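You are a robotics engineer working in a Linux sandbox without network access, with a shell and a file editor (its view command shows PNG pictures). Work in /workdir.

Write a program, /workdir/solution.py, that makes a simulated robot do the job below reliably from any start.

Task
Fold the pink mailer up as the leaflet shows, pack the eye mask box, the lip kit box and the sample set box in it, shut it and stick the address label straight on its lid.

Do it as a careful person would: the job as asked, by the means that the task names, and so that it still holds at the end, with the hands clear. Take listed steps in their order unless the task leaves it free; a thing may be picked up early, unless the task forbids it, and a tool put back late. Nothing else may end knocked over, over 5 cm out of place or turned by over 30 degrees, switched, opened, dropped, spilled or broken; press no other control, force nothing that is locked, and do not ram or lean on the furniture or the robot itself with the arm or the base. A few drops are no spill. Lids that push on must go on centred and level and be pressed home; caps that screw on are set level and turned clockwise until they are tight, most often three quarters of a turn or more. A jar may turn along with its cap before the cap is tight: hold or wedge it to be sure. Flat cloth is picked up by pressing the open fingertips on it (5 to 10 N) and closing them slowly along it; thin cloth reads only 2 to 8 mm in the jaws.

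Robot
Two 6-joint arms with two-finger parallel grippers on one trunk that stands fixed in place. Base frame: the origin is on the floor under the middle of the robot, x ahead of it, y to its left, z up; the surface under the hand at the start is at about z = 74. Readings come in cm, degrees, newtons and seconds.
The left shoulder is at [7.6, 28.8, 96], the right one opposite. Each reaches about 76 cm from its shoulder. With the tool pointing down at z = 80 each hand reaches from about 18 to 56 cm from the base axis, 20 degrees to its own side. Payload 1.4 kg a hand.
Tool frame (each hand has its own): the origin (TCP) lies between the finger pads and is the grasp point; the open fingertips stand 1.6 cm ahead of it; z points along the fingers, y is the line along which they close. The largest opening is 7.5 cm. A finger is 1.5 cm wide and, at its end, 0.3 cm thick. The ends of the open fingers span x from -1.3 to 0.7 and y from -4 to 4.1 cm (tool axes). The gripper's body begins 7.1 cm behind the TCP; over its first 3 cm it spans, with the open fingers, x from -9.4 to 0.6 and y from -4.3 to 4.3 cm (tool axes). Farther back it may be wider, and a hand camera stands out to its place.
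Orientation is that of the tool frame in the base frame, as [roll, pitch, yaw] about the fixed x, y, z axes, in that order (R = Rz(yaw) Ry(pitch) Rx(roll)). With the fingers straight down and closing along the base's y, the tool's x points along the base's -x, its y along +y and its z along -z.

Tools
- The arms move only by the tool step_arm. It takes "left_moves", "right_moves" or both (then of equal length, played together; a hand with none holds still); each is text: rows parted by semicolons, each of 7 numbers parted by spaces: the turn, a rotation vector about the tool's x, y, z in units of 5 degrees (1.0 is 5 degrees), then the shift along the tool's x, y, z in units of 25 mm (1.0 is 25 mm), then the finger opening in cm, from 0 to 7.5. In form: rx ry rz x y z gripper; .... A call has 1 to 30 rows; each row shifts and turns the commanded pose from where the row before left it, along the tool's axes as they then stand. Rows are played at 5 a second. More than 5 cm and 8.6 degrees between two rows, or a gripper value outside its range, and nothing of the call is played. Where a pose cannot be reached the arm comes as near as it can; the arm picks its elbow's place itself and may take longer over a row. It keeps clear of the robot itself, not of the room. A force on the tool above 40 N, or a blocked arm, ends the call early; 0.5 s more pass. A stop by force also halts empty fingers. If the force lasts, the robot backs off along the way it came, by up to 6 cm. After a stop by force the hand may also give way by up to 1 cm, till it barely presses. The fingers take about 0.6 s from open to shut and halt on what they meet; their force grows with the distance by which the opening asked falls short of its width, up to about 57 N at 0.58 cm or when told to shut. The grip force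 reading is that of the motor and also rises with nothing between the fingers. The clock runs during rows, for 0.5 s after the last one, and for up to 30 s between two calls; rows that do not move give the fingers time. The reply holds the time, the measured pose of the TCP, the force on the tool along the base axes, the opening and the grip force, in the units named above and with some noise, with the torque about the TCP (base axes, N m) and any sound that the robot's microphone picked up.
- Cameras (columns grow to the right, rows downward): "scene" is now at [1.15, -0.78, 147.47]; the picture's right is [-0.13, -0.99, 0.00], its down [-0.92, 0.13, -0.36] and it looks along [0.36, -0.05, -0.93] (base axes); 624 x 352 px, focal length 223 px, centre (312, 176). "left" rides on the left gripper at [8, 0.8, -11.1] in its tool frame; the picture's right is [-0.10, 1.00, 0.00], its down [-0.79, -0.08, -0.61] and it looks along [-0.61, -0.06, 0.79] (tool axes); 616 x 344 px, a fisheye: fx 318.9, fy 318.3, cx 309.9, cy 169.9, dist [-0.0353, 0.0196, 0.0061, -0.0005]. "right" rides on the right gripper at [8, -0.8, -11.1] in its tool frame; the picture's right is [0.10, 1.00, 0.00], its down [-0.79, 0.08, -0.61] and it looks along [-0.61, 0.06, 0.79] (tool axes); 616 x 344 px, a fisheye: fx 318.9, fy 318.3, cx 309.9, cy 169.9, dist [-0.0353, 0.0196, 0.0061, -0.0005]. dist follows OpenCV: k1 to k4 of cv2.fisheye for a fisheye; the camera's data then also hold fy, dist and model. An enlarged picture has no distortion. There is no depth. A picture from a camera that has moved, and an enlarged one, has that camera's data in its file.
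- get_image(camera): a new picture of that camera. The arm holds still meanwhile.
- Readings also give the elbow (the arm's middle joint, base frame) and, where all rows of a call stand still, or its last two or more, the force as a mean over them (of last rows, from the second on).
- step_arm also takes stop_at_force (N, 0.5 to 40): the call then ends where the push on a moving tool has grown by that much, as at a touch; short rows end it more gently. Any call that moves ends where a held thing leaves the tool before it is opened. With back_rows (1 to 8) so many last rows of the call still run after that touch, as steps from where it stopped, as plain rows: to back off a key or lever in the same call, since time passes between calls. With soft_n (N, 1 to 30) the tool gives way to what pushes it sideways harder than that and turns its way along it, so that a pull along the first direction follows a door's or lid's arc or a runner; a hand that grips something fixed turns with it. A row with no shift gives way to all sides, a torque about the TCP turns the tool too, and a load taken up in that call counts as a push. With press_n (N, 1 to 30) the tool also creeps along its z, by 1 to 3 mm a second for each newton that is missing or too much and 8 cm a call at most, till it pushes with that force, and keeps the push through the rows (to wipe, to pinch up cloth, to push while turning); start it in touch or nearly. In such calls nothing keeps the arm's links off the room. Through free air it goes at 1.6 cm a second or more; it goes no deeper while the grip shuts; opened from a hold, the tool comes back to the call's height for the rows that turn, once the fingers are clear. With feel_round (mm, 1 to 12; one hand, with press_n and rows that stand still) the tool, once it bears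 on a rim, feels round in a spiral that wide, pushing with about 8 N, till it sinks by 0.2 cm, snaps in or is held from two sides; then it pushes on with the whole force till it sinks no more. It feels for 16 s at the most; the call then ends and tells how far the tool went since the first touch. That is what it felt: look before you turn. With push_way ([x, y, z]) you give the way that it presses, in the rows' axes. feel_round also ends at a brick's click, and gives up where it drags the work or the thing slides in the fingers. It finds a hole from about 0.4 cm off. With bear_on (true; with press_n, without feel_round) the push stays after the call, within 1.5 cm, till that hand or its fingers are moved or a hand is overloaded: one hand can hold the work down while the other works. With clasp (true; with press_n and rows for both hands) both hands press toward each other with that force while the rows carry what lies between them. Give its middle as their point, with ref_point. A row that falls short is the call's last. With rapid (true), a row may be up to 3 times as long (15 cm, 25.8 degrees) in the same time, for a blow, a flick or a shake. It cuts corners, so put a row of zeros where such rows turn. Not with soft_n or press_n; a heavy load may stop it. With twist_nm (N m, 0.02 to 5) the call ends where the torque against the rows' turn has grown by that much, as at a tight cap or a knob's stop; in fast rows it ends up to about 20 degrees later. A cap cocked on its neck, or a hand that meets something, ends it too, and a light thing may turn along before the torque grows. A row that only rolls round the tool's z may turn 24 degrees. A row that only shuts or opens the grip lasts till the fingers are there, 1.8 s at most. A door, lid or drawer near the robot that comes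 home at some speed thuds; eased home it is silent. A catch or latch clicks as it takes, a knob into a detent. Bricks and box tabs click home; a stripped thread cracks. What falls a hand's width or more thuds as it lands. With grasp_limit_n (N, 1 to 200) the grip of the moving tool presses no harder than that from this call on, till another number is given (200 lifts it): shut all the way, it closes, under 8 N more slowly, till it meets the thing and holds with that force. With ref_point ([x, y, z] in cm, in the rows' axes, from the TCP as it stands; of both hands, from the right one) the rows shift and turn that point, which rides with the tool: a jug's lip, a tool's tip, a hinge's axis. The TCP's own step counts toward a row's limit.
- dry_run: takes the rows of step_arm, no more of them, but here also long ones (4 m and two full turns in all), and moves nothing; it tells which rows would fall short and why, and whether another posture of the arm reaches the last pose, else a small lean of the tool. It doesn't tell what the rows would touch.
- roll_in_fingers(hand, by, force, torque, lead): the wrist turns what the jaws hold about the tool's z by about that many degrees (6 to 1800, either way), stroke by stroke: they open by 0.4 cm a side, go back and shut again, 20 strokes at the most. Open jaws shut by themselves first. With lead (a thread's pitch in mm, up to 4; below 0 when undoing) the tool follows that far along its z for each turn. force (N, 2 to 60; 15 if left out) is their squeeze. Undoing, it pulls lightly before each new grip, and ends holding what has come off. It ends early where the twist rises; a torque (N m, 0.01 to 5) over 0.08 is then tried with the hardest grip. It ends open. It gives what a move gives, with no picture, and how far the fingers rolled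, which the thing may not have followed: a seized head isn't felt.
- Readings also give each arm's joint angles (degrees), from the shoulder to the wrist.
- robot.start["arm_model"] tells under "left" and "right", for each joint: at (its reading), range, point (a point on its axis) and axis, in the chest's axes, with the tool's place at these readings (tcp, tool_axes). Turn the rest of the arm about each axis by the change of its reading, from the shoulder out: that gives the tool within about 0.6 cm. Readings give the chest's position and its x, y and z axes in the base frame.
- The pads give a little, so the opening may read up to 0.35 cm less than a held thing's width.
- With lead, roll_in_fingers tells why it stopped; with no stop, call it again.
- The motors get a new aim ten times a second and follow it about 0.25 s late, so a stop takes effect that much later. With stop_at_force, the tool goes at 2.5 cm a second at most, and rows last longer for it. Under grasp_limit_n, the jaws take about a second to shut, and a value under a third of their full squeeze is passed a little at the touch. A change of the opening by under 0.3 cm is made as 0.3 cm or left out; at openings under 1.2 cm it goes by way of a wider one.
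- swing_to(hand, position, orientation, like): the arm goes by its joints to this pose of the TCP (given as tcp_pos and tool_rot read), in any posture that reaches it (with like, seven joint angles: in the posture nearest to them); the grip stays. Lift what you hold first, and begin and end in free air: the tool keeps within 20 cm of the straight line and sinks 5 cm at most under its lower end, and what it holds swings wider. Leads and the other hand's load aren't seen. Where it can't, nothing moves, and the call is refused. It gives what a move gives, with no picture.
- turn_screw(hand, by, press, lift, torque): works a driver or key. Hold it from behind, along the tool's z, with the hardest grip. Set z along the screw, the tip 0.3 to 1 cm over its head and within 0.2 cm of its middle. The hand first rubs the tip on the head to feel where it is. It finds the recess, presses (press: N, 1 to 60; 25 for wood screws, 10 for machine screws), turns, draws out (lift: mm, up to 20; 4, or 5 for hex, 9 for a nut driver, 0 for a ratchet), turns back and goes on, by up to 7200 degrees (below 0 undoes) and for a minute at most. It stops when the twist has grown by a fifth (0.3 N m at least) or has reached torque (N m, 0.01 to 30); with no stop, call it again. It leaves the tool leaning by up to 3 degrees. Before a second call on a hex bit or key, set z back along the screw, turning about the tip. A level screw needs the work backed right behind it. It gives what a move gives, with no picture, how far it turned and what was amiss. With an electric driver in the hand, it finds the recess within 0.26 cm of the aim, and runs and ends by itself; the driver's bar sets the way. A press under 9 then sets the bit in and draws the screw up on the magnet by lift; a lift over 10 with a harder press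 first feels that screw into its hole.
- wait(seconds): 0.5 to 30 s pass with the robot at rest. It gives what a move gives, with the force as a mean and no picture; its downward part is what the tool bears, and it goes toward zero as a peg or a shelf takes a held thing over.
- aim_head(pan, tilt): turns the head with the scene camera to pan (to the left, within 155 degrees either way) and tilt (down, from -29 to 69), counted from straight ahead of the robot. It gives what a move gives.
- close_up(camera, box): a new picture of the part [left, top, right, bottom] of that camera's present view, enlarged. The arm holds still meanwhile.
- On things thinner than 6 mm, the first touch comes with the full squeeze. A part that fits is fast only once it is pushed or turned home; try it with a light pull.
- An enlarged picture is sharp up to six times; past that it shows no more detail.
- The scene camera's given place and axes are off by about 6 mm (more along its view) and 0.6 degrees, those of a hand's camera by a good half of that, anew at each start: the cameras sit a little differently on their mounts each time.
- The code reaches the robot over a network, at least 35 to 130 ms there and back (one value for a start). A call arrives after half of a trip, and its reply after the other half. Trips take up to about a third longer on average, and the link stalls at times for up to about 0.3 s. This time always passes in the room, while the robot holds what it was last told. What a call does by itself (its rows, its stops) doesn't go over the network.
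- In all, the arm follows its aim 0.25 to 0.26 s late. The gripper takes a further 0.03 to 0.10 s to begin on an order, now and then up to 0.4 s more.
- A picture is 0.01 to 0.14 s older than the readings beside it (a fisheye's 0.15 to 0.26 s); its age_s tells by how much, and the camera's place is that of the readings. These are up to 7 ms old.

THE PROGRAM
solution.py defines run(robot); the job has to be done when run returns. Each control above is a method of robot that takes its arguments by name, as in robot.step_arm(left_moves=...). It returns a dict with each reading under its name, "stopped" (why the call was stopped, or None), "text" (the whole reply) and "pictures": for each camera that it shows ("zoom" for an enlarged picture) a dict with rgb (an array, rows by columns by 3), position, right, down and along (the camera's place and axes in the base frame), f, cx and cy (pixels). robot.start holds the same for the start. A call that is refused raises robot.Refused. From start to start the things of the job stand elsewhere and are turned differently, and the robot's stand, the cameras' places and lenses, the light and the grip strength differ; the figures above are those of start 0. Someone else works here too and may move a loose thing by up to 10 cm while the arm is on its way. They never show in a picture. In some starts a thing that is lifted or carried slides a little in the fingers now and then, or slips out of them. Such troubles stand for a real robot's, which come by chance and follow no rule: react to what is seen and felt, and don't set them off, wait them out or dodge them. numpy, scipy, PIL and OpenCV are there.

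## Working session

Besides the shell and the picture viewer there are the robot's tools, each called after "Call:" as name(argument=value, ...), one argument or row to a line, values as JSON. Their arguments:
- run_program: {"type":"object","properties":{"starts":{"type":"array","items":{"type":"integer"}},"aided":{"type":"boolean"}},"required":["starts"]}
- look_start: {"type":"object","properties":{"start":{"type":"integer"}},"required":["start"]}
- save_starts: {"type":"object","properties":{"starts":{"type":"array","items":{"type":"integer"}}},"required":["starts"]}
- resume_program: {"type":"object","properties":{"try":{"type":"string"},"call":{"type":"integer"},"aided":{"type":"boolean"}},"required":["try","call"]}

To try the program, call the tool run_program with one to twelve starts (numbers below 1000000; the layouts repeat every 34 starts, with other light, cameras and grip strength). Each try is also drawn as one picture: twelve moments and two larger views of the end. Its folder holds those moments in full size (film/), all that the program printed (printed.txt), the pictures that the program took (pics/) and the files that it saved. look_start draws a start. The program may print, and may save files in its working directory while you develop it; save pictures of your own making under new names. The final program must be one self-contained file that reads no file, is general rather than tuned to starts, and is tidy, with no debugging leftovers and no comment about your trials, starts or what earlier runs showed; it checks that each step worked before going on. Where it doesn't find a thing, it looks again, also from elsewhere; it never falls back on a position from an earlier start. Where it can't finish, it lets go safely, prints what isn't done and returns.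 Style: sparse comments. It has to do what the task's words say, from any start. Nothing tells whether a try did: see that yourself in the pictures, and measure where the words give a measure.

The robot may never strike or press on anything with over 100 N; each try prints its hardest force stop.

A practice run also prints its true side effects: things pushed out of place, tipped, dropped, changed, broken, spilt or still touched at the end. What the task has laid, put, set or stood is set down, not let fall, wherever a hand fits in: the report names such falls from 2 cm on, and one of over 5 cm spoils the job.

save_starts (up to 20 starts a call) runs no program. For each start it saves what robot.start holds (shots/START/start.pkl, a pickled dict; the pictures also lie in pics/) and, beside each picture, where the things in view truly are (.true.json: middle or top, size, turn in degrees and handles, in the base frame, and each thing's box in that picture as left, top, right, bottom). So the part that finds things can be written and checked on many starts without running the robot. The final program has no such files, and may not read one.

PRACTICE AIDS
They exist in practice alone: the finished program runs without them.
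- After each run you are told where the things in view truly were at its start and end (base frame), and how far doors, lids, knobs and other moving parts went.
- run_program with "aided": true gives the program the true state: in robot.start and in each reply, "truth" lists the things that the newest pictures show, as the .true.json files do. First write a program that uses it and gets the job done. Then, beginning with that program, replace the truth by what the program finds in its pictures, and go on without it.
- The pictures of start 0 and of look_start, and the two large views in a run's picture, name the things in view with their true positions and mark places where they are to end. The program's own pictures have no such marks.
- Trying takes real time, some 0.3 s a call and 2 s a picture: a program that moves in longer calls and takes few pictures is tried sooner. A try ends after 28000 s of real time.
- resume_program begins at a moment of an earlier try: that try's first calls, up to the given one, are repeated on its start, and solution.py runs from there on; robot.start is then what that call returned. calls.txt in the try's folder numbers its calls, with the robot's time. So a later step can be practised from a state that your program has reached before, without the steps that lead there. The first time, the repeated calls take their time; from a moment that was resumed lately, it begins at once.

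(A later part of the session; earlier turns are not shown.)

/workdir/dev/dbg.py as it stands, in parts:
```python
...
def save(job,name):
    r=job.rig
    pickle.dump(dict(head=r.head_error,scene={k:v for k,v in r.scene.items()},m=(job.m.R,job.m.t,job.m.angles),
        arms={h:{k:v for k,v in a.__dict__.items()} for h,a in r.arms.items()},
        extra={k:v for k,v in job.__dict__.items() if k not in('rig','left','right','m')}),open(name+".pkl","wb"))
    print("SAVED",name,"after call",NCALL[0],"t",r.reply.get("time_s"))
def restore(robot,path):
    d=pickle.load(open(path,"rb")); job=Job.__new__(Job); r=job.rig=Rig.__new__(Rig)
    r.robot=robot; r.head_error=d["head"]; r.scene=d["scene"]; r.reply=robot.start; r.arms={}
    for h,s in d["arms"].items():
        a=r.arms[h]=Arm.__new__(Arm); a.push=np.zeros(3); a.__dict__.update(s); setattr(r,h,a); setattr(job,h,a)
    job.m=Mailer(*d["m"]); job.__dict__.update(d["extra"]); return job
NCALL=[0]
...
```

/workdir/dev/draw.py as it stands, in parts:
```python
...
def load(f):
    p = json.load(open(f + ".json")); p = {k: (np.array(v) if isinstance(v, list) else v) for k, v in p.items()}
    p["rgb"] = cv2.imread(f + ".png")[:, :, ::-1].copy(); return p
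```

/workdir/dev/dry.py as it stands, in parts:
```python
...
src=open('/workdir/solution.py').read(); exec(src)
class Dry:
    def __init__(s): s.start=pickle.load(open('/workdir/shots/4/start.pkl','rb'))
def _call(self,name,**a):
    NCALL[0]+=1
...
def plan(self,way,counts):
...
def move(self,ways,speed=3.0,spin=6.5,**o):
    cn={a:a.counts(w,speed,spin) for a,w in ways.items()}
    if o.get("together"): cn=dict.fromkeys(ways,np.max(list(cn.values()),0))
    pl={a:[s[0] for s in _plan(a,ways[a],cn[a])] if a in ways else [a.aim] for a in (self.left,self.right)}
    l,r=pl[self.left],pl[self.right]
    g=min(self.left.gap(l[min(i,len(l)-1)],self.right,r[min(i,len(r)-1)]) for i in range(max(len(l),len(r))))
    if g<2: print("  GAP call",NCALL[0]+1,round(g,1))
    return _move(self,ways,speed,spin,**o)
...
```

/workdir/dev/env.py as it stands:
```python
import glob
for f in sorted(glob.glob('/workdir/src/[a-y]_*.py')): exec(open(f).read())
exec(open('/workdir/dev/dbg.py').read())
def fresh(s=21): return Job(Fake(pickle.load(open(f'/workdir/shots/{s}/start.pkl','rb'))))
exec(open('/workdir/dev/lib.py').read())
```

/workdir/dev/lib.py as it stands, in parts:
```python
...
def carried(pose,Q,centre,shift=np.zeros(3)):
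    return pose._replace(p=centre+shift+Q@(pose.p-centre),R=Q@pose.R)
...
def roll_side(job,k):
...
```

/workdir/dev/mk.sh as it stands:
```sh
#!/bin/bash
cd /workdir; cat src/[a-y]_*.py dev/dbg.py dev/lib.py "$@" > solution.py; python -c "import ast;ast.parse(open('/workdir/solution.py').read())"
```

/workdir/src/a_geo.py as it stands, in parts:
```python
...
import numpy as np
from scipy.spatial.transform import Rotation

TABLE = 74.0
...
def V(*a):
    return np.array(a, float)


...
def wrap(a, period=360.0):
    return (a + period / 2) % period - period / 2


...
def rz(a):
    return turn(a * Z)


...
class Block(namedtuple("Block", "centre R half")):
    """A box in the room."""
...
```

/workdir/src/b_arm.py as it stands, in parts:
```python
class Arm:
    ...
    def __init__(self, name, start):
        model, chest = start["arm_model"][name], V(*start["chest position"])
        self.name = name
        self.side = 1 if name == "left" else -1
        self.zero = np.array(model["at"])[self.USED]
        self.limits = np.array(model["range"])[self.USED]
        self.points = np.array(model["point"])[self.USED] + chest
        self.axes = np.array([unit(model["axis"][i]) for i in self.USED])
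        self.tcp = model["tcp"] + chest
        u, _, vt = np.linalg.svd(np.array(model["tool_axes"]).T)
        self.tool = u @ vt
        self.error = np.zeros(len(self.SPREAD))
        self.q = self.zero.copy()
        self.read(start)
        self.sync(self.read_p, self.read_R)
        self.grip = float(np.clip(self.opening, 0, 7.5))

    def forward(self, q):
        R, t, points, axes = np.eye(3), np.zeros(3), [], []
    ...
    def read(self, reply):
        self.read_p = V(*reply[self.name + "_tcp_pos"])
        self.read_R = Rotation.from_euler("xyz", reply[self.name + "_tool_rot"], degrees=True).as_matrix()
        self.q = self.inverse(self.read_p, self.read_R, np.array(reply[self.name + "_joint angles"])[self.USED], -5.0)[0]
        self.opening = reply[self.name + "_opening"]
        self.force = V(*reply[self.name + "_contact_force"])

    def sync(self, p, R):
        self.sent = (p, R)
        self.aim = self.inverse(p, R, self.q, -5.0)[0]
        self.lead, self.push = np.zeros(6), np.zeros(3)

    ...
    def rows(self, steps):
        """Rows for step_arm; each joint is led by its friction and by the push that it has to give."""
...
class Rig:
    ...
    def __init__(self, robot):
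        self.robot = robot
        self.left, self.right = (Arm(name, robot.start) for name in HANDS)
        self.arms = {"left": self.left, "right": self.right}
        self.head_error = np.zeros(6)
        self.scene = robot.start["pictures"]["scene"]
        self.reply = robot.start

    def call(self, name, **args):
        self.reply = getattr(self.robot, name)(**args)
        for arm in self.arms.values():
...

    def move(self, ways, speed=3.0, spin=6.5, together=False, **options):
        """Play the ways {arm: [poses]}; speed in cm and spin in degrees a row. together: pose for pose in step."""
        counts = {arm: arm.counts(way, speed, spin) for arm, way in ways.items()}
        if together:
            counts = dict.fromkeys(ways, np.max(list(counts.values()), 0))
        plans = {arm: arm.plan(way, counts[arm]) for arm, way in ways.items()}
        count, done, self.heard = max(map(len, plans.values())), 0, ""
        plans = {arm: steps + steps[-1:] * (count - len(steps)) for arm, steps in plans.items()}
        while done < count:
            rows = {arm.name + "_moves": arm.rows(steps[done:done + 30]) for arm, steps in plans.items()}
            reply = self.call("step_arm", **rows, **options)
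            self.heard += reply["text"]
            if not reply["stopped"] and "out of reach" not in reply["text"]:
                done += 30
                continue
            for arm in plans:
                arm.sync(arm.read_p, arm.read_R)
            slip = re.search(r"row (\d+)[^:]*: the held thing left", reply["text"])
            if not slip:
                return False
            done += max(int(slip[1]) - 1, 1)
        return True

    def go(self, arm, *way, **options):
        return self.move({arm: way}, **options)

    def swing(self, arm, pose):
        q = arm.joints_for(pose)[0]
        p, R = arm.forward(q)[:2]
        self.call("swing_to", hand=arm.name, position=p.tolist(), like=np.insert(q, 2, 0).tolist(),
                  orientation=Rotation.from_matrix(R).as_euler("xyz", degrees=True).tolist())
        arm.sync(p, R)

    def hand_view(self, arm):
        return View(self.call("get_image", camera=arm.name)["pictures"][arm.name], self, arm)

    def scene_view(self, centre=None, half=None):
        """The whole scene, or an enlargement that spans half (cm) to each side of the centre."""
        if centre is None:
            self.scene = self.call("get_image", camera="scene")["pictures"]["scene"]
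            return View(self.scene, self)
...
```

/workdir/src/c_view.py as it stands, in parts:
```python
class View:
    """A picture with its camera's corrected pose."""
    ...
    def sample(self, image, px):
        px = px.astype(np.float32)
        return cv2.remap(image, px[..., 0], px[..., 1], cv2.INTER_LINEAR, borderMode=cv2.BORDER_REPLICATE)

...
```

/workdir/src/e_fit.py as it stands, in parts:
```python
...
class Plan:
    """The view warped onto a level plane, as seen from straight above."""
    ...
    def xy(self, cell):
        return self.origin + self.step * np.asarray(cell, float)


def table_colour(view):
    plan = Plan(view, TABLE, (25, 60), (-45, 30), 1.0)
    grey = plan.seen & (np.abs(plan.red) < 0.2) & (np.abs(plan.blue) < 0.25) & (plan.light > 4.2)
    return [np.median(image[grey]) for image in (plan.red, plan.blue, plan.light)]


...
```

View /workdir/m1.png

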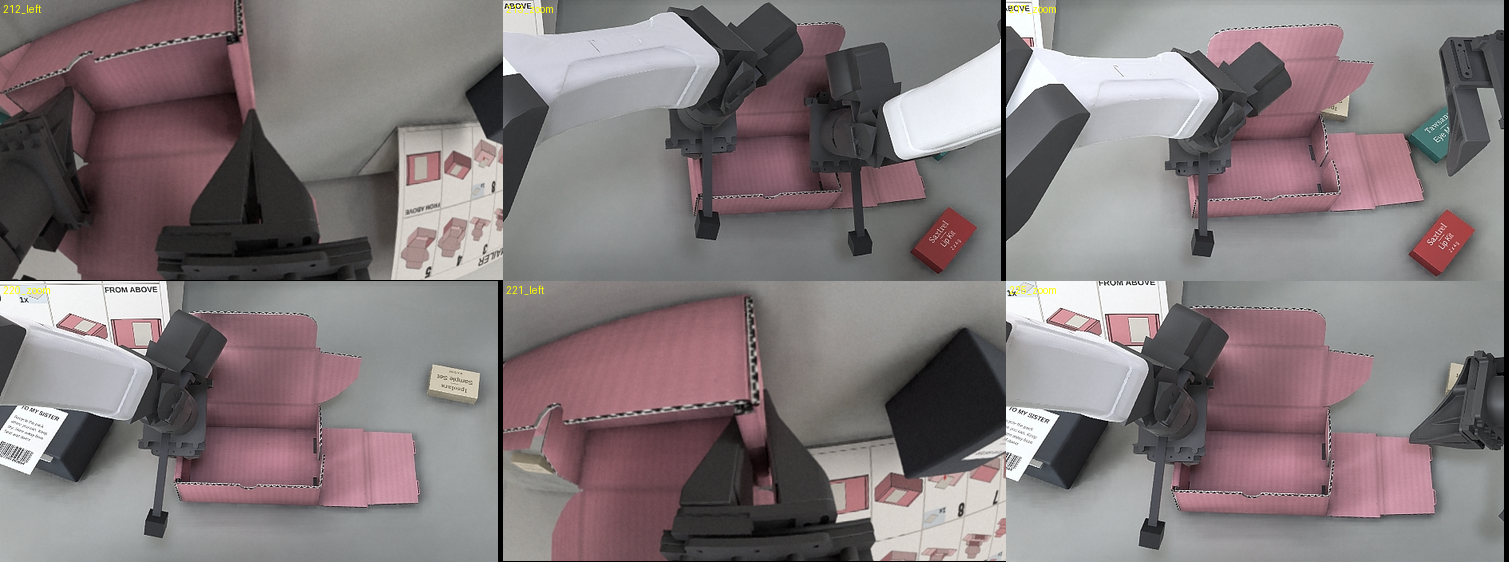

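```bash
cd /workdir
python - <<'E'
s=open('src/b_arm.py').read()
a=s.index('    def move(self, ways'); b=s.index('    def hand_view')
s=s[:a]+'''    def move(self, ways, speed=3.0, spin=6.5, together=False, **options):
        """Play the ways {arm: [poses]}; speed in cm and spin in degrees a row. together: pose for pose in step."""
        for arm, way in ways.items():
            if arm.adrift and way[0].free:
                self.resync(arm)
        counts = {arm: arm.counts(way, speed, spin) for arm, way in ways.items()}
        if together:
            counts = dict.fromkeys(ways, np.max(list(counts.values()), 0))
        plans = {arm: arm.plan(way, counts[arm]) for arm, way in ways.items()}
        count, done = max(map(len, plans.values())), 0
        plans = {arm: steps + steps[-1:] * (count - len(steps)) for arm, steps in plans.items()}
        while done < count:
            reply = self.play({arm: steps[done:done + 30] for arm, steps in plans.items()}, **options)
            if "out of reach" in reply["text"]:
                for arm in plans:
                    arm.adrift = True
            if not reply["stopped"]:
                done += 30
                continue
            # A stop sets the commands of both hands to their readings; a hand that was holding takes up its push again.
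            idle = {arm: [(arm.aim, arm.grip, arm.push)] * 2 for arm in self.arms.values() if arm not in plans}
            for arm in self.arms.values():
                arm.sync(arm.read_p, arm.read_R)
                arm.adrift = True
            if idle:
                self.play(idle)
            slip = re.search(r"row (\\d+)[^:]*: the held thing left", reply["text"])
            if not slip:
                return False
            done += max(int(slip[1]) - 1, 1)
        return True

    def play(self, plans, **options):
        reply = self.call("step_arm", **{arm.name + "_moves": arm.rows(steps) for arm, steps in plans.items()}, **options)
        self.clicks += reply["text"].count("click")
        return reply

    def go(self, arm, *way, **options):
        return self.move({arm: way}, **options)

    def resync(self, arm):
        """Command the present pose outright, since rows only add to a command that is no longer known exactly."""
        p, R = arm.forward(arm.q)[:2]
        try:
            self.call("swing_to", hand=arm.name, position=p.tolist(), like=np.insert(arm.q, 2, 0).tolist(),
                      orientation=Rotation.from_matrix(R).as_euler("xyz", degrees=True).tolist())
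        except self.robot.Refused:
            return
        arm.sync(p, R)
        arm.adrift = False

'''+s[b:]
s=s.replace('''        self.reply = robot.start

    def call''','''        self.reply = robot.start
        self.clicks = 0

    def call''')
s=s.replace('''        self.grip = float(np.clip(self.opening, 0, 7.5))
''','''        self.grip = float(np.clip(self.opening, 0, 7.5))
        self.adrift = False
''')
open('src/b_arm.py','w').write(s)
s=open('dev/dbg.py').read()
s=s.replace('a.push=np.zeros(3);','a.push=np.zeros(3); a.adrift=True;').replace('r.arms={}','r.arms={}; r.clicks=0')
open('dev/dbg.py','w').write(s)
s=open('dev/dry.py').read()
s=s.replace('class Dry:\n','class Dry:\n    Refused=KeyError\n')
open('dev/dry.py','w').write(s)
E
cat > dev/e.py <<'E'
def run(robot):
    job=restore(robot,"/workdir/runs/066_start4/carried.pkl"); NCALL[0]=179; rig=job.rig; m=job.m
    L,Rt=job.left,job.right
    roll_side(job,1); save(job,"box")
E
dev/mk.sh dev/e.py && python dev/dry.py
```

```text
  GAP call 197 1.2
  GAP call 199 1.2
  GAP call 201 1.2
  GAP call 203 1.2
dry ok 204
```

Call:
resume_program(
  try="066_start4",
  call=179,
  aided=true,
)

```text
start 4: the program ran to its end; ended at 472 s after 25 calls; force stops 0; side effects: parcel right inner is still touched; parcel left side is still touched; parcel left inner is still touched; picture: runs/067_start4/film.png
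truly, at the start (base frame, cm): pink mailer middle [36.6, -5.0, 74.1], turned -91.0 degrees; eye mask box middle [46.0, -43.1, 74.8], turned -52.0 degrees; pink mailer inside top [37.0, -5.0, 74.3], turned -91.0 degrees; lip kit box middle [29.1, -38.5, 74.8], turned -45.0 degrees; sample set box middle [51.3, -26.4, 74.8], turned 76.0 degrees; address label middle [39.3, 32.5, 81.5], turned -111.0 degrees; pink mailer right inner wall middle [36.3, -24.4, 74.1], turned to 0.0 degrees (shut 90.0, open 0.0); label feeder middle [42.6, 31.2, 77.7], turned -111.0 degrees; pink mailer right wall top middle [36.4, -21.0, 74.1], turned to 0.0 degrees (shut 90.0, open 0.0); pink mailer right front ear middle [27.5, -16.5, 74.1], turned to -0.0 degrees (shut 90.0, open 0.0); pink mailer right outer wall middle [36.4, -17.5, 74.1], turned to -0.0 degrees (shut 90.0, open 0.0); pink mailer right back ear middle [45.4, -16.8, 74.1], turned to 0.0 degrees (shut 90.0, open 0.0); pink mailer front wall middle [27.6, -4.9, 74.1], turned to 0.0 degrees (shut 90.0, open 0.0); pink mailer left inner wall middle [37.0, 14.4, 74.1], turned to 0.0 degrees (shut 90.0, open 0.0); mailer leaflet middle [63.4, 36.2, 87.3], turned -90.0 degrees; pink mailer left wall top middle [36.9, 11.0, 74.1], turned to 0.0 degrees (shut 90.0, open 0.0)
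truly, at the end (base frame, cm): pink mailer middle [39.4, 4.1, 74.1], turned -91.0 degrees; eye mask box middle [46.0, -43.1, 74.8], turned -52.0 degrees; pink mailer inside top [39.8, 4.1, 74.3], turned -91.0 degrees; lip kit box middle [29.1, -38.5, 74.8], turned -45.0 degrees; sample set box middle [51.3, -26.4, 74.8], turned 76.0 degrees; address label middle [39.3, 32.5, 81.5], turned -111.0 degrees; pink mailer left inner wall middle [39.6, 12.7, 77.4], turned to 95.4 degrees (shut 90.0, open 0.0); pink mailer left outer wall middle [39.7, 13.4, 77.3], turned to 90.3 degrees (shut 90.0, open 0.0); pink mailer right front ear middle [35.9, -4.9, 77.2], turned to 89.5 degrees (shut 90.0, open 0.0); pink mailer right outer wall middle [39.2, -5.3, 77.3], turned to 89.6 degrees (shut 90.0, open 0.0); pink mailer right inner wall middle [39.2, -4.6, 77.4], turned to 92.0 degrees (shut 90.0, open 0.0); pink mailer left front ear middle [36.3, 13.2, 77.2], turned to 89.8 degrees (shut 90.0, open 0.0); pink mailer left wall top middle [39.6, 13.0, 80.5], turned to 85.1 degrees (shut 90.0, open 0.0); pink mailer right wall top middle [39.2, -4.9, 80.5], turned to 87.3 degrees (shut 90.0, open 0.0); pink mailer right back ear middle [42.6, -5.0, 77.2], turned to 89.5 degrees (shut 90.0, open 0.0); pink mailer front wall middle [33.5, 4.2, 77.3], turned to 88.5 degrees (shut 90.0, open 0.0)
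truly, parts that move: pink mailer right inner wall turns from 90 (shut) to 0 (open) degrees: 0 at the start, 0 to 95.9 on the way, 92 at the end; pink mailer right wall top turns from 90 (shut) to 0 (open) degrees: 0 at the start, 0 to 98.6 on the way, 87.3 at the end; pink mailer right front ear turns from 90 (shut) to 0 (open) degrees: -0 at the start, -0 to 92.6 on the way, 89.5 at the end; pink mailer right outer wall turns from 90 (shut) to 0 (open) degrees: -0 at the start, -0 to 90.4 on the way, 89.6 at the end; pink mailer right back ear turns from 90 (shut) to 0 (open) degrees: 0 at the start, 0 to 92.2 on the way, 89.5 at the end; pink mailer front wall turns from 90 (shut) to 0 (open) degrees: 0 at the start, 0 to 88.5 on the way, 88.5 at the end; pink mailer left inner wall turns from 90 (shut) to 0 (open) degrees: 0 at the start, 0 to 96.5 on the way, 95.4 at the end; pink mailer left wall top turns from 90 (shut) to 0 (open) degrees: 0 at the start, 0 to 85.8 on the way, 85.1 at the end
.04 grip 2.7
PEEK 186  M=([39.2,4.2,74.1],-92.0,0) back~=89 earBR=89.3 earFL=90.0 earFR=89.2 front=86.9 innerL=95.6 innerR=13.2 outerL=90.4 outerR=87.0 topL=84.8 topR=95.1
(5.6, 5.2, 6, 40, 22) [187] right tip [ 5.16 -0.08  6.07] goal [ 5.6  -0.3   5.19] F [ 0.41 -0.28  1.  ] open 6.01 grip 0.3
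PEEK 188  M=([39.2,4.2,74.1],-92.0,0) back~=89 earBR=89.4 earFL=90.0 earFR=89.3 front=86.9 innerL=95.6 innerR=9.3 outerL=90.4 outerR=87.8 topL=84.8 topR=98.3
(5.0, 3.8, 5.6, 20, 24) [189] right tip [3.99 0.31 4.95] goal [ 5.01 -0.31  3.79] F [ 1.15 -1.15  2.2 ] open 5.71 grip 0.5
PEEK 190  M=([39.2,4.2,74.1],-92.0,0) back~=89 earBR=89.4 earFL=90.0 earFR=89.3 front=86.9 innerL=95.6 innerR=16.5 outerL=90.4 outerR=88.0 topL=84.8 topR=98.6
(5.6, 2.4, 4.4, 5, 25) [191] right tip [4.43 0.33 3.39] goal [ 5.62 -0.31  2.39] F [ 0.73 -0.77  0.8 ] open 4.46 grip 0.4
PEEK 192  M=([39.2,4.2,74.1],-92.0,0) back~=89 earBR=89.4 earFL=90.0 earFR=89.4 front=86.9 innerL=95.7 innerR=36.9 outerL=90.4 outerR=88.5 topL=84.8 topR=98.2
(6.6, 1.7, 3.2, 0, 25) [193] right tip [5.56 0.3  2.47] goal [ 6.62 -0.31  1.69] F [ 2.35 -1.1   1.5 ] open 3.3 grip 0.8
PEEK 194  M=([39.2,4.2,74.1],-92.0,0) back~=89 earBR=89.5 earFL=90.0 earFR=89.4 front=86.9 innerL=95.7 innerR=54.3 outerL=90.4 outerR=88.9 topL=84.8 topR=98.1
(7.9, 1.6, 1.6, 0, 25) [195] right tip [6.8  0.49 2.45] goal [ 7.92 -0.31  1.59] F [ 1.34 -0.74  5.  ] open 1.98 grip 37.4
PEEK 196  M=([39.2,4.1,74.1],-92.0,0) back~=89 earBR=89.5 earFL=90.0 earFR=89.4 front=86.9 innerL=95.7 innerR=77.5 outerL=90.4 outerR=89.0 topL=84.8 topR=87.7
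   NOTE 197 heard: click, click
tilt [197] right tip [8.36 0.16 2.11] goal [ 8.97 -0.31  1.49] F [ 9.42 -4.9  11.3 ] open 1.22 grip 50.3
PEEK 198  M=([39.2,4.1,74.2],-92.0,0) back~=88 earBR=90.0 earFL=90.0 earFR=90.0 front=86.7 innerL=95.8 innerR=95.9 outerL=90.4 outerR=90.4 topL=84.6 topR=84.6
PEEK 200 open M=([39.2,4.1,74.1],-92.0,0) back~=87 earBR=89.5 earFL=90.0 earFR=89.5 front=87.2 innerL=95.8 innerR=94.3 outerL=90.4 outerR=89.6 topL=84.6 topR=85.0
tilt [201] right tip [ 8.25 -0.28  1.74] goal [ 8.97 -0.31  1.49] F [10.69 -6.35 10.29] open 1.02 grip 50.1
PEEK 202  M=([39.5,4.1,74.5],-91.0,2) back~=86 earBR=90.0 earFL=90.0 earFR=90.0 front=87.9 innerL=94.6 innerR=92.9 outerL=90.4 outerR=90.4 topL=85.8 topR=87.6
PEEK 204 open M=([39.4,4.1,74.1],-91.0,0) back~=89 earBR=89.5 earFL=89.8 earFR=89.5 front=88.5 innerL=95.4 innerR=92.0 outerL=90.3 outerR=89.6 topL=85.1 topR=87.3
SAVED box after call 204 t None
```

```bash
cd /workdir; cat dev/lay.py; python - <<'E'
import json,glob,numpy as np
for s in range(34):
    T={}
    for f in glob.glob(f'shots/{s}/pics/*.true.json'):
        for t in json.load(open(f))['things']: T[t['name']]=t
    o=f"{s:2d} M {T['pink mailer']['centre'][:2]} {T['pink mailer']['yaw']:.0f}"
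    for n in ('eye mask box','lip kit box','sample set box'):
        if n in T:
            t=T[n]; c=np.array(t['centre'][:2]); d=c-(6,-30); rel=(t['yaw']-np.degrees(np.arctan2(d[1],d[0]))+90)%180-90
            o+=f" | {c[0]:.0f},{c[1]:.0f} r{np.linalg.norm(d):.0f} a{rel:.0f} {t['size'] if s<2 else ''}"
        else: o+=" | -"
    t=T.get('address label'); o+=f" | L {t['centre'][:2]} {t['yaw']:.0f}" if t else ""
    t=T.get('mailer leaflet'); o+=f" | leaf {t['centre'][:2]} {t['yaw']:.0f}" if t else ""
    print(o)
S=set()
for s in range(34):
    for f in glob.glob(f'shots/{s}/pics/*.true.json'):
        for t in json.load(open(f))['things']:
            if 'size' in t: S.add((t['name'],tuple(t['size'])))
print(sorted(S))
E
```

```text
exec(open('/workdir/dev/env.py').read())
import glob
ims=[]
for s in range(34):
    st=pickle.load(open(f'shots/{s}/start.pkl','rb'))
    T={}
    for f in glob.glob(f'shots/{s}/pics/*.true.json'):
        d=json.load(open(f)); 
        for t in (d['things'] if isinstance(d,dict) else d): T[t['name']]=t
    if s==0: print(T["address label"],T["eye mask box"],T["pink mailer inside"])
    job=fresh(s); v=View(st['pictures']['scene'],job.rig)
    xs=np.arange(95,5,-0.4); ys=np.arange(75,-75,-0.4)
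    P=np.stack([*np.meshgrid(xs,ys,indexing='ij'),np.full((len(xs),len(ys)),74.)],-1)
    px=v.px(P).astype(np.float32); im=cv2.remap(np.ascontiguousarray(v.pic['rgb'][:,:,::-1]),px[...,0],px[...,1],cv2.INTER_LINEAR)
    c=lambda x,y:(int((75-y)/0.4),int((95-x)/0.4))
    for x in (20,40,60): cv2.line(im,c(x,75),c(x,-75),(0,255,0),1)
    for y in (-60,-40,-20,0,20,40): cv2.line(im,c(95,y),c(5,y),(0,255,0),1)
    cv2.putText(im,str(s),(4,20),0,.7,(0,0,255),2)
    ims.append(im)
    def cen(n): t=T.get(n); return None if not t else (*np.round(t['centre'][:2]).astype(int).tolist(),int(t['yaw']))
    print(s,"M",cen('pink mailer'),"Lb",cen("address label"),"B",[cen(n) for n in('eye mask box','lip kit box','sample set box')])
sheet(ims,6,'m1.png',(330,198))
 0 M [30.8, 7.3] -103 | 32,-27 r27 a-42 [9.2, 5.2, 1.6] | 26,-44 r24 a46 [8.2, 4.2, 1.7] | 51,-23 r46 a88 [7.0, 4.6, 1.7] | L [21.4, 38.8] -83
 1 M [44.4, 11.6] -94 | 36,-21 r31 a-22 [9.2, 5.2, 1.6] | 53,-34 r47 a-12 [8.2, 4.2, 1.7] | 54,-12 r51 a23 [7.0, 4.6, 1.7] | L [38.1, 45.4] -112
 2 M [37.9, -0.3] -75 | 32,-23 r27 a36  | 46,-30 r40 a-75  | 67,-17 r62 a-31  | L [47.1, 41.1] -82
 3 M [41.5, 2.6] 124 | 24,-31 r18 a12  | 45,-27 r39 a-4  | 55,-25 r49 a-59  | L [29.7, 32.4] -87
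 4 M [36.6, -5.0] -91 | 46,-43 r42 a-34  | 29,-38 r25 a-25  | 51,-26 r45 a71  | L [39.3, 32.5] -111 | leaf [63.4, 36.2] -90
 5 M [33.0, -2.2] -109 | 24,-36 r19 a41  | 36,-30 r30 a24  | 53,-34 r47 a-52  | L [30.9, 36.2] -103
 6 M [23.9, 6.5] -94 | 40,-33 r34 a49  | 24,-39 r20 a75  | 33,-16 r31 a21  | L [30.5, 43.0] -116
 7 M [31.3, 10.9] -86 | 52,-9 r50 a-36  | 30,-30 r25 a-4  | 46,-24 r40 a-86  | L [39.5, 49.3] -55
 8 M [46.8, -4.6] -7 | 31,-37 r26 a63  | 45,-32 r39 a-52  | 35,-22 r30 a-33  | L [37.2, 43.9] -91
 9 M [43.9, 5.1] -77 | 36,-18 r32 a54  | 49,-35 r44 a-88  | 58,-30 r53 a-63  | L [43.5, 49.9] -95
10 M [34.0, 19.6] -98 | 31,-13 r30 a76  | 32,-26 r27 a-68  | 55,-2 r56 a55  | L [34.7, 56.2] -57
11 M [31.9, 8.6] -102 | 34,-26 r29 a-25  | 39,-15 r36 a38  | 58,-20 r54 a-66  | L [25.1, 46.1] -114
12 M [38.6, 5.5] -127 | 32,-35 r26 a-46  | 46,-26 r40 a-59  | 32,-23 r27 a77  | L [23.9, 45.1] -78
13 M [41.2, 1.5] -96 | 38,-35 r32 a-79  | 47,-30 r41 a76  | 56,-31 r50 a-31  | L [40.5, 35.6] -91 | leaf [62.1, 40.4] -89
14 M [36.2, 5.7] -109 | 32,-29 r26 a85  | 56,-36 r50 a67  | 47,-22 r42 a83  | L [45.2, 46.8] -76
15 M [35.6, 5.3] -76 | 37,-26 r31 a-60  | 51,-26 r46 a-76  | 56,-16 r52 a83  | L [33.4, 37.5] -75
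16 M [38.5, 1.8] -108 | 42,-28 r36 a4  | 44,-39 r39 a58  | 62,-21 r57 a29  | L [33.3, 36.9] -114
17 M [41.2, 6.6] -66 | 37,-19 r33 a73  | 62,-13 r58 a-81  | 59,-24 r54 a4  | L [39.7, 45.8] -56
18 M [34.5, -5.0] -96 | 49,-32 r43 a-2  | 36,-50 r36 a-15  | 28,-38 r23 a-15  | L [29.2, 32.2] -53
19 M [42.2, 10.4] -98 | 54,-14 r51 a76  | 43,-39 r38 a-25  | 35,-23 r30 a-4  | L [39.0, 46.6] -83
20 M [41.3, 9.6] -104 | 49,-20 r45 a-46  | 38,-43 r35 a55  | 54,-29 r48 a-3  | L [47.1, 39.1] -87
21 M [40.5, -7.6] -91 | 45,-43 r41 a-29  | 52,-28 r46 a-46  | 63,-27 r57 a-13  | L [47.4, 30.6] -76
22 M [35.6, 2.3] -107 | 26,-28 r20 a88  | 37,-47 r35 a22  | 37,-34 r31 a34  | L [40.7, 33.0] -60
23 M [39.8, 2.9] -83 | 34,-31 r28 a71  | 35,-45 r33 a50  | 50,-29 r44 a47  | L [29.6, 33.4] -54
24 M [34.4, 8.7] -120 | 35,-24 r30 a-74  | 30,-38 r25 a41  | 54,-21 r49 a32  | L [34.2, 49.8] -67
25 M [37.6, 11.8] -115 | 31,-30 r25 a-85  | 62,-12 r59 a-4  | 42,-24 r37 a2  | L [31.8, 45.8] -105
26 M [39.6, -3.4] -104 | 54,-32 r48 a-73  | 42,-44 r39 a-20  | 27,-35 r22 a-30  | L [35.0, 40.5] -58
27 M [38.1, 15.7] -99 | 49,-7 r49 a-9  | 32,-20 r28 a46  | 62,-26 r56 a-36  | L [37.4, 50.2] -101
28 M [37.3, -2.6] -146 | 25,-34 r20 a-3  | 43,-38 r38 a-41  | 35,-34 r29 a-82  | L [27.3, 39.9] -120
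29 M [28.2, 21.7] -104 | 25,-15 r24 a-53  | 52,-25 r46 a35  | 41,-12 r39 a-69  | L [28.1, 56.1] -119
30 M [39.9, 2.8] -101 | 63,-18 r58 a1  | 62,-38 r57 a43  | 52,-30 r47 a88  | L [48.7, 35.8] -64
31 M [32.4, -6.9] -84 | 27,-36 r22 a-26  | 55,-41 r50 a79  | 59,-26 r53 a36  | L [28.3, 40.9] -98
32 M [38.5, -10.3] 4 | 30,-41 r27 a29  | 49,-30 r43 a-54  | 35,-30 r29 a-12  | L [31.6, 38.2] -90
33 M [36.3, 11.3] -106 | 60,-13 r56 a67  | 27,-39 r23 a-84  | 32,-27 r26 a-11  | L [29.3, 39.5] -58
[('address label', (7.0, 9.5, 0.0)), ('eye mask box', (9.2, 5.2, 1.6)), ('label feeder', (12.0, 11.8, 7.5)), ('lip kit box', (8.2, 4.2, 1.7)), ('mailer leaflet', (42.0, 19.3, 26.5)), ('pink mailer', (18.6, 11.8, 0.3)), ('pink mailer inside', (14.2, 9.1)), ('sample set box', (7.0, 4.6, 1.7))]
```

```bash
cd /workdir && cat > dev/t.py <<'E'
exec(open('/workdir/dev/env.py').read())
import glob
rows={}
ims=[]
for s in range(34):
    st=pickle.load(open(f'shots/{s}/start.pkl','rb')); job=fresh(s)
    T={t['name']:t for t in json.load(open(f'shots/{s}/pics/000_scene.true.json'))['things']}
    v=View(st['pictures']['scene'],job.rig); tc=table_colour(v)
    for n in ('eye mask box','lip kit box','sample set box','pink mailer'):
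        if n not in T: continue
        t=T[n]; g=np.stack(np.meshgrid(np.linspace(-.3,.3,9),np.linspace(-.25,.25,5)),-1)*t['size'][:2]
        P=V(*t['centre'])+np.concatenate([g,np.full(g.shape[:2]+(1,),t['size'][2]/2)],-1)@rz(t['yaw']).T
        px=v.px(P); rows.setdefault(n,[]).append([np.median(v.sample(im,px))-c for im,c in zip((v.red,v.blue,v.light),tc)])
    rows.setdefault('table',[]).append(tc)
for n,r in rows.items(): print(n,np.percentile(r,[5,25,50,75,95],axis=0).T.round(2).tolist())
E
python dev/t.py; python dev/lay.py >/dev/null
```

```text
eye mask box [[-0.47, -0.43, -0.4, -0.38, -0.02], [-0.01, 0.0, 0.01, 0.01, 0.04], [-0.81, -0.16, -0.1, -0.07, -0.0]]
lip kit box [[0.04, 0.62, 0.71, 0.76, 0.8], [0.01, 0.03, 0.05, 0.05, 0.06], [-0.83, -0.71, -0.65, -0.56, -0.42]]
sample set box [[0.01, 0.06, 0.06, 0.06, 0.07], [-0.12, -0.11, -0.1, -0.1, 0.05], [-0.81, 0.16, 0.21, 0.26, 0.38]]
pink mailer [[0.3, 0.31, 0.32, 0.33, 0.34], [0.08, 0.09, 0.1, 0.1, 0.11], [-0.14, -0.02, 0.05, 0.08, 0.14]]
table [[-0.02, -0.01, -0.0, 0.02, 0.08], [-0.13, -0.08, -0.05, -0.03, -0.01], [4.74, 4.85, 4.89, 4.98, 5.1]]
```

View /workdir/m1.png

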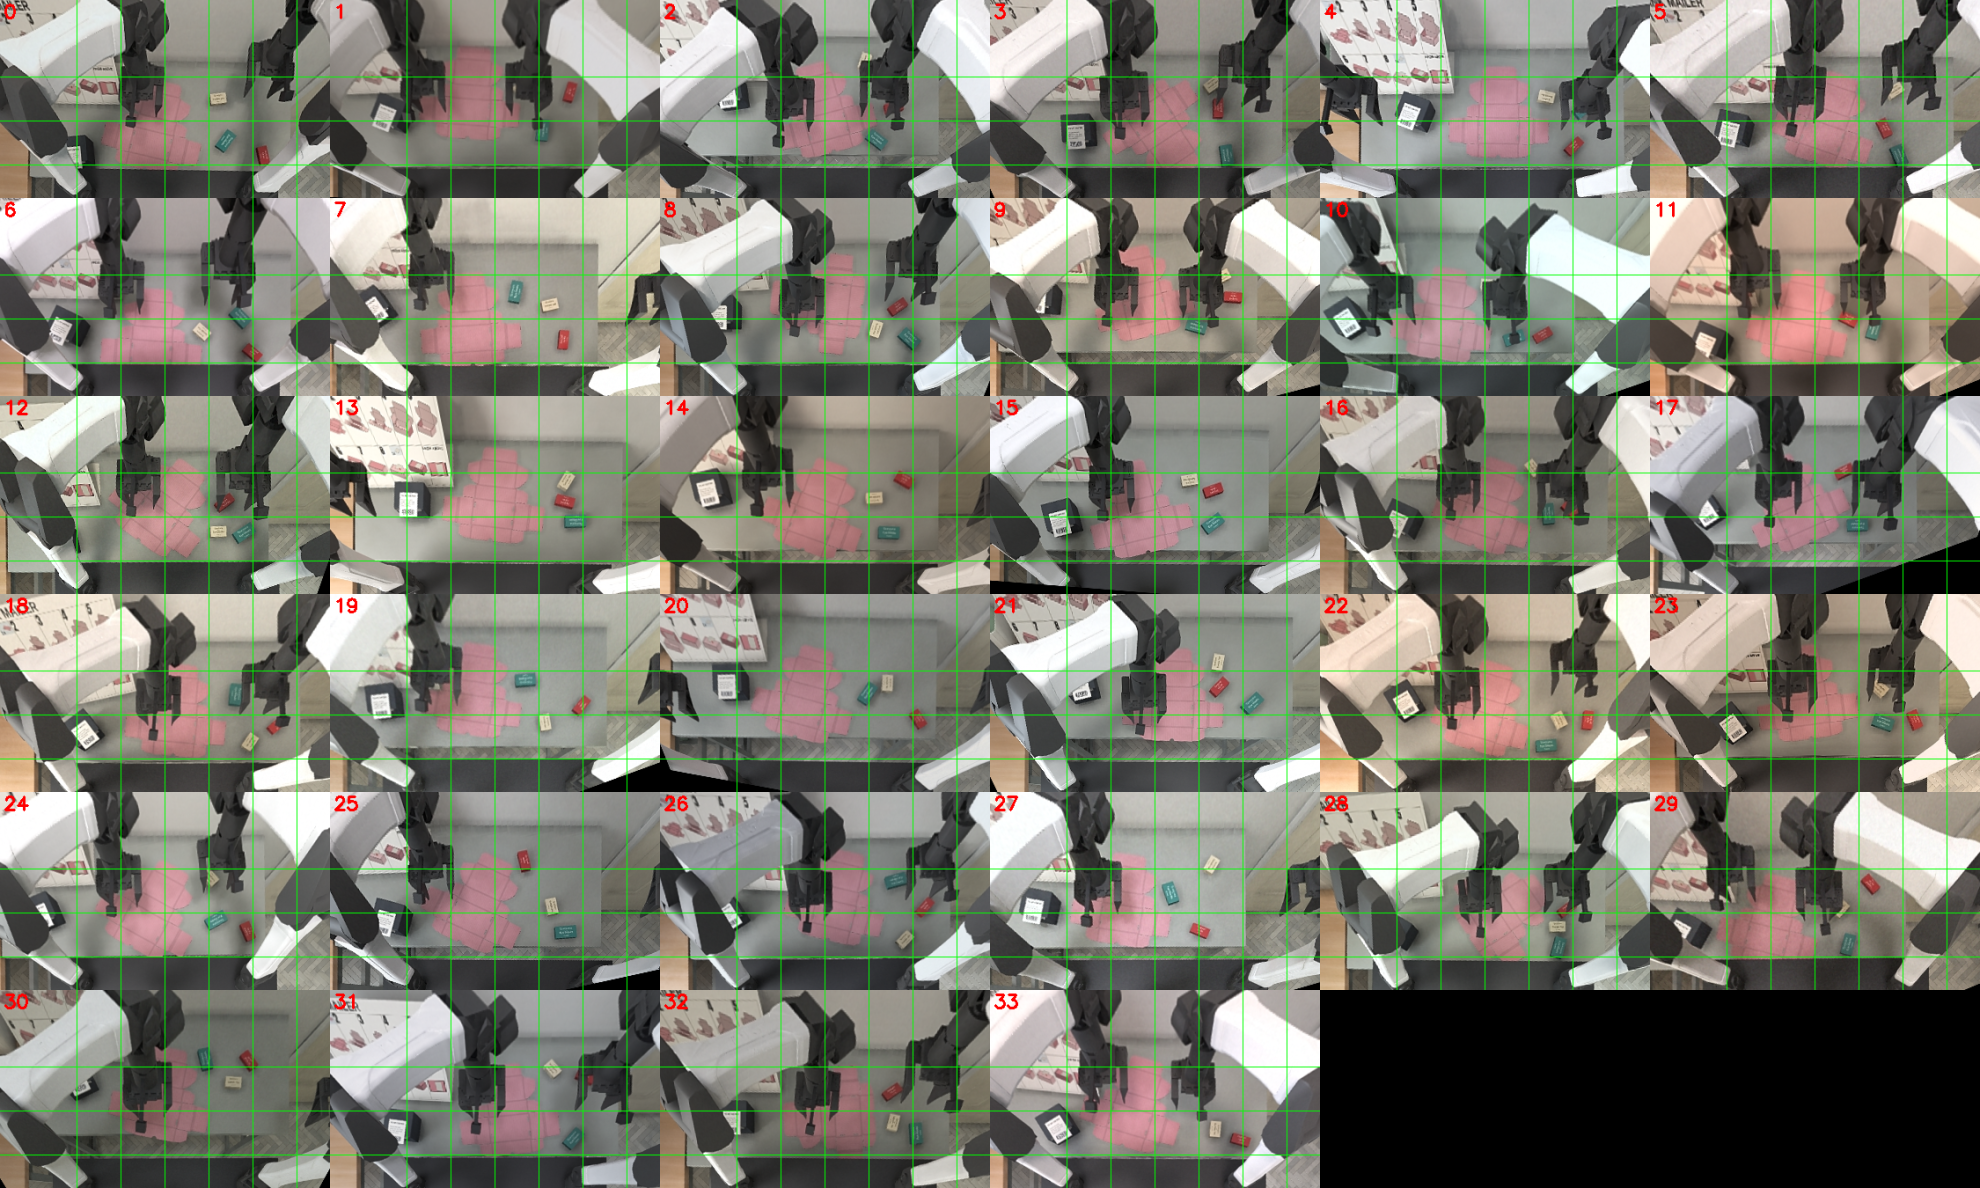

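```bash
cd /workdir && cat > src/e_gcartons.py <<'E'
class Carton(namedtuple("Carton", "name centre yaw")):
    """One of the boxes to pack; its yaw is that of its long side."""
    # size; colour as log red and log blue over green, beyond the table's; tolerance; least brightness
    KINDS = {"eye mask box": (V(9.2, 5.2, 1.6), V(-0.42, 0.01), V(0.25, 0.25), -0.9),
             "lip kit box": (V(8.2, 4.2, 1.7), V(0.9, 0.05), V(0.43, 0.3), -1.6),
             "sample set box": (V(7.0, 4.6, 1.7), V(0.065, -0.125), V(0.08, 0.07), -0.3)}

    @property
    def size(self):
        return self.KINDS[self.name][0]

    @property
    def block(self):
        return Block(self.centre, rz(self.yaw), self.size / 2)

    def points(self, shares):
        return self.centre + (np.asarray(shares) * self.size / 2) @ rz(self.yaw).T

    def rim(self):
        return self.points([(a, b, 0) for a in np.linspace(-1, 1, 7) for b in np.linspace(-1, 1, 5)])


def find_carton(view, name, base=TABLE, near=None, reach=14.0):
    """The carton standing at the level base and the share of its top that shows its colour."""
    size, colour, tolerance, darkest = Carton.KINDS[name]
    top = base + size[2]
    ranges = ((12, 76), (-64, 26)) if near is None else [(c - reach - 7, c + reach + 7) for c in near[:2]]
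    plan = Plan(view, top, *ranges, 0.4)
    red, blue, light = table_colour(view)
    off = np.hypot((plan.red - red - colour[0]) / tolerance[0], (plan.blue - blue - colour[1]) / tolerance[1])
    like = np.clip(3 * (1 - off), -1, 1)
    like[plan.light - light < darkest] = -1
    like[~plan.seen | ((plan.light - light < -0.6) & (like < 0))] = 0
    like = like.astype(np.float32)
    grid = np.stack(np.meshgrid(*[np.arange(-7.2, 7.3, 0.4)] * 2), -1)
    best = (-np.inf,)
    for yaw in range(0, 180, 9):
        beyond = (np.abs(grid @ rz(yaw)[:2, :2]) - size[:2] / 2).max(-1)
        shape = (beyond < 0) / (beyond < 0).sum() - 0.5 * (np.abs(beyond - 1.6) < 0.5) / (np.abs(beyond - 1.6) < 0.5).sum()
        _, score, _, cell = cv2.minMaxLoc(cv2.matchTemplate(like, shape.astype(np.float32), cv2.TM_CCORR))
        best = max(best, (score, *(plan.xy(cell) + 7.2), yaw))
    close = np.linalg.norm(plan.points[..., :2] - best[1:3], axis=-1) < 8
    points, like = plan.points[close], like[close]
    # The sides show too: a ray meets the carton if it does so at any depth.
    depths = points + (points - view.eye) * np.linspace(0, size[2], 4)[:, None, None] / (view.eye[2] - top)

    def outside(x):
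        return (np.abs((depths[..., :2] - x[:2]) @ rz(10 * x[2])[:2, :2]) - size[:2] / 2).max(-1)

    start = V(*best[1:3], best[3] / 10)
    x = minimize(lambda x: like @ np.tanh(outside(x).min(0) / 0.35), start, method="Nelder-Mead",
                 options=dict(initial_simplex=start + np.r_[[np.zeros(3)], 0.6 * np.eye(3)], xatol=0.02, fatol=0.1)).x
    return Carton(name, V(*x[:2], base + size[2] / 2), 10 * x[2]), float((like[outside(x)[0] < -0.2] > 0).mean())


E
sed -i 's/^from scipy.spatial.transform import Rotation/from scipy.optimize import minimize\nfrom scipy.spatial.transform import Rotation/' src/a_geo.py
cat > dev/t.py <<'E'
exec(open('/workdir/dev/env.py').read())
t0=time.time()
for s in range(34):
    st=pickle.load(open(f'shots/{s}/start.pkl','rb')); job=fresh(s); o=f"{s:2d}"
    T={t['name']:t for t in json.load(open(f'shots/{s}/pics/000_scene.true.json'))['things']}
    v=View(st['pictures']['scene'],job.rig)
    for n in Carton.KINDS:
        c,sh=find_carton(v,n)
        if n in T: o+=f" | {sh:.2f} {c.centre[0]-T[n]['centre'][0]:5.1f} {c.centre[1]-T[n]['centre'][1]:5.1f} {wrap(c.yaw-T[n]['yaw'],180):4.0f}"
        else: o+=f" | {sh:.2f}  hidden         "
    if 'right' in st['pictures']:
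      v=View(st['pictures']['right'],job.rig,job.right)
      T={t['name']:t for t in json.load(open(f'shots/{s}/pics/000_right.true.json'))['things']}
      for n in Carton.KINDS:
        if n in T:
            c,sh=find_carton(v,n,near=T[n]['centre'])
            o+=f" || {n[0]} {sh:.2f} {c.centre[0]-T[n]['centre'][0]:5.1f} {c.centre[1]-T[n]['centre'][1]:5.1f} {wrap(c.yaw-T[n]['yaw'],180):4.0f}"
    print(o)
print(time.time()-t0)
E
python dev/t.py 2>&1 | tail -40
```

```text
<string>:53: RuntimeWarning: Mean of empty slice.
numpy/_core/_methods.py:144: RuntimeWarning: invalid value encountered in scalar divide
  ret = ret.dtype.type(ret / rcount)
 0 | 0.92  -1.6  -0.5   -1 | 1.00  -1.9  -0.1    1 | 0.99  -1.9  -0.8   -0 || e 0.07  -1.6  -0.3    0 || l 0.00  -1.0   6.8  -88 || s 0.97  -2.3   0.2    1
 1 | 0.84  -0.1   0.0    0 | 0.98   0.0  -0.0   -1 | 0.86 -10.4 -36.9  -38 || e 1.00  -2.5  -1.1    1 || l 0.90  -3.6  -0.4   -1 || s 0.36  -4.1  -1.2    5
 2 | 1.00  -0.2  -0.3    0 | 0.06   1.0  -0.0   26 | 1.00 -17.8 -39.0   85 || e 1.00  -1.0  -2.3    1 || l 0.99  -1.0  -2.2    0 || s 0.96  -2.8  -2.1    1
 3 | 1.00  -0.0  -0.9    0 | 0.83   0.4  -0.8    0 | 0.92   0.8  -0.8   -0 || e 0.00  -6.2   0.9  -78 || l 0.97   0.1  -0.8    1 || s 1.00   0.3  -0.7    1
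 4 | 0.17  -0.7  -1.1    3 | 0.99  -0.9  -1.1    1 | 1.00  -1.1  -1.1    2 || e 0.57  -2.0   1.1    5 || l 0.97  -1.3   2.2   -3 || s 1.00   0.2   0.6   -6
 5 | 1.00  -0.2  -1.2    0 | 0.98  -0.0  -1.2    1 | 0.87  -0.0  -1.3    0 || e 0.00  -9.4   8.8  -84 || l 0.99  -1.0  -0.0   -2 || s 0.17   0.7  -2.3   44
 6 | 0.99   0.3  -0.4   -0 | 1.00   0.1  -0.1    1 | 0.99   0.3  -0.2    2 || e 1.00   0.3   1.7   -3 || l 0.16   0.4   2.6   -2 || s 0.99   0.9   1.3   -0
 7 | 1.00  -0.0  -0.0    0 | 0.99  -0.2   0.0    1 | 0.99  -0.2   0.1   -1 || e 0.92   2.1   0.1    1 || l 0.99   0.9  -0.1   -2 || s nan  22.2   5.5  -63
 8 | 1.00   0.2  -0.4   -0 | 0.98   0.1  -0.3    0 | 1.00   0.1  -0.4    1 || e 0.68   0.1  -0.4    2 || l 0.78  -0.0   0.1    3 || s 1.00  -0.4  -0.3    1
 9 | 1.00   0.3  -0.1   -1 | 0.99  -0.1   0.4    1 | 1.00 -10.7 -21.1  -36 || e 1.00  -0.5  -0.6   -2 || l 1.00  -1.3  -1.1   -3 || s nan   7.5  -4.7  -26
10 | 0.56   0.2   0.6    0 | 0.99   0.0   0.6    0 | 0.97 -10.9 -42.6   -8 || e 1.00  -0.1  -1.8   -1 || l 0.99  -0.3  -2.3   -2 || s 0.62  -1.5  -2.6    1
11 | 0.69   0.9  -0.1    1 | 0.95   0.8   0.0   -1 | 1.00 -16.6 -37.6  -60 || e 1.00  -0.6  -1.6    0 || l 0.99  -0.5  -1.3   -0 || s 0.82  -0.8  -2.2  -10
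12 | 1.00   0.7  -0.4    0 | 0.73   0.6  -0.3    1 | 1.00   0.7  -0.5    1 || e 1.00  -0.2   1.9   -0 || l 0.79  -0.2   1.4   -4 || s 0.71  -0.1   1.4    1
13 | 1.00  -0.0  -1.0   -1 | 1.00   0.0  -1.0   -1 | 0.99   0.2  -1.1   -2 || e 0.92  -1.8   1.7    0 || l 0.13  -1.9   1.5    2 || s nan   4.1   6.5   46
14 | 1.00   0.3   0.4   -0 | 0.98   0.4   0.2   -1 | 1.00   0.5   0.3    0 || e 1.00  -0.9  -0.9    1 || l 0.99  -1.4  -1.5    1 || s 0.66  -1.1  -1.8    6
15 | 1.00   0.2   0.4   -0 | 1.00   0.2   0.3    1 | 0.98   0.6   0.5   -3 || e 0.98  -2.0   1.6    2 || l 0.99  -2.2   2.0    2 || s 0.93  -2.4   2.8    2
16 | 0.95  -1.0   0.4    0 | 0.21  -3.0  -2.1    9 | 0.83  -1.2   0.1    2 || e 0.68   1.7   1.2   -2 || l 1.00   1.3   1.3   -5 || s 1.00   4.2   0.5   -4
17 | 1.00  -1.3   0.1   -1 | 0.89  -1.8  -0.0   -1 | 1.00 -11.2 -27.9   59 || e 1.00  -1.6  -1.9    2 || l 0.95  -3.4  -1.6    2 || s 0.90  -2.6  -0.8  -14
18 | 1.00  -0.6   0.5    2 | 0.38  -0.4   0.0   -2 | 1.00  -0.4   0.1    1 || e 0.98  -2.0   0.1   -0 || l 1.00  -1.2   0.3   -1 || s 0.53  -1.0  -0.0    1
19 | 1.00   0.9   0.5    1 | 0.98   0.9   0.8   -0 | 0.99   0.9   0.6   -2 || e 1.00   1.5   2.4    1 || l 0.70   0.7   0.1    1 || s 1.00   0.4   0.4    4
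20 | 1.00  -0.0   0.9   -1 | 0.99  -0.4   1.3   -0 | 1.00  -0.2   1.0   -1 || e 0.99  -1.3  -2.0    1 || l 0.96  -0.8  -1.1    0 || s 0.34  -1.2  -1.6   -2
21 | 1.00   0.1  -0.7    0 | 1.00   0.2  -0.5   -1 | 0.99   0.2  -0.6    0 || e 0.20   0.0  -1.6   -0 || l 0.34   0.5  -2.2    4 || s nan  15.0  -4.6   -5
22 | 1.00   0.3   0.6    0 | 0.97   0.2   1.0   -2 | 0.99   0.3   0.5    1 || e 0.00  -3.8  -0.3   16 || l 0.95  -1.1   1.1   -3 || s 1.00  -0.1   0.7   -4
23 | 1.00   1.9   0.3    1 | 1.00   2.0   0.3    1 | 0.92   1.7   0.1    6 || e 1.00  -1.1   1.5    4 || l 0.96  -0.4   2.6    5 || s 0.98  -2.2   2.5    6
24 | 1.00   1.3   1.1    1 | 1.00   1.3   1.3    0 | 1.00  -3.1 -28.0  -72 || e 0.90  -0.7   1.5   -5 || l 0.00  -8.2  14.9   87 || s 0.99  -0.1  -0.4   -4
25 | 1.00   0.0  -1.2   -1 | 1.00   0.4  -1.2   -1 | 1.00   0.2  -1.3    0 || e 1.00   0.1   1.8   -3 || l 0.15   1.0   0.1   -9 || s 1.00   0.3   1.5   -3
26 | 0.99   0.1  -0.2    1 | 0.98   0.3  -0.3   -1 | 1.00   0.5  -0.6    1 || e 1.00   0.7   0.4   -3 || l 0.99  -0.4   0.8   -2 || s 0.00  -6.6  -0.4  -41
27 | 1.00  -0.3   0.2    1 | 0.99  -0.2   0.3   -0 | 0.99  -0.6   0.5    0 || e 1.00   2.3  -0.8   -4 || l 0.95   1.3   0.1   -3 || s 0.13   0.9   0.7  -74
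28 | 1.00  -0.9   1.3   -1 | 0.44  -1.2   1.3    5 | 0.99  -1.1   1.2    1 || e 0.06  -0.5  -2.7   84 || l 0.99  -2.1  -1.3   -4 || s 1.00  -1.5  -0.9   -4
29 | 1.00   0.4   0.4    1 | 0.98   0.4   0.6    2 | 1.00  -1.0 -32.9  -82 || e 0.74  -0.8  -3.4    2 || l 0.71  -0.9  -2.6    4 || s 0.67  -1.0  -3.0    1
30 | 1.00  -0.1   0.2    1 | 0.97  -0.1   0.3    3 | 1.00  -0.1   0.2    1 || e nan  -3.7  -4.6  -81 || l 0.99  -0.6  -1.4   -1 || s 0.18  -1.6  -1.4   76
31 | 1.00   0.1   0.5    0 | 0.21   0.1   0.1   -3 | 0.99  -0.3   0.6    0 || e 0.79  -1.0  -0.0   -0 || l 0.53  -1.4   0.3    1 || s 0.97  -1.2   0.5   -1
32 | 1.00  -0.9   0.3   -1 | 0.90  -0.9  -0.1   -1 | 0.99  -0.8   0.0    1 || e 0.95  -0.6  -0.6    2 || l 0.99  -1.3  -0.1   -0 || s 1.00  -0.9  -0.5    2
33 | nan   6.0  43.7  -86 | 0.99  -0.9   0.9    1 | 0.99  -0.6   0.6    1 || e 1.00  -1.6  -0.6   -1 || l 0.58  -1.4  -0.2    0 || s 1.00  -1.2  -0.4   -0
8.470358610153198
```

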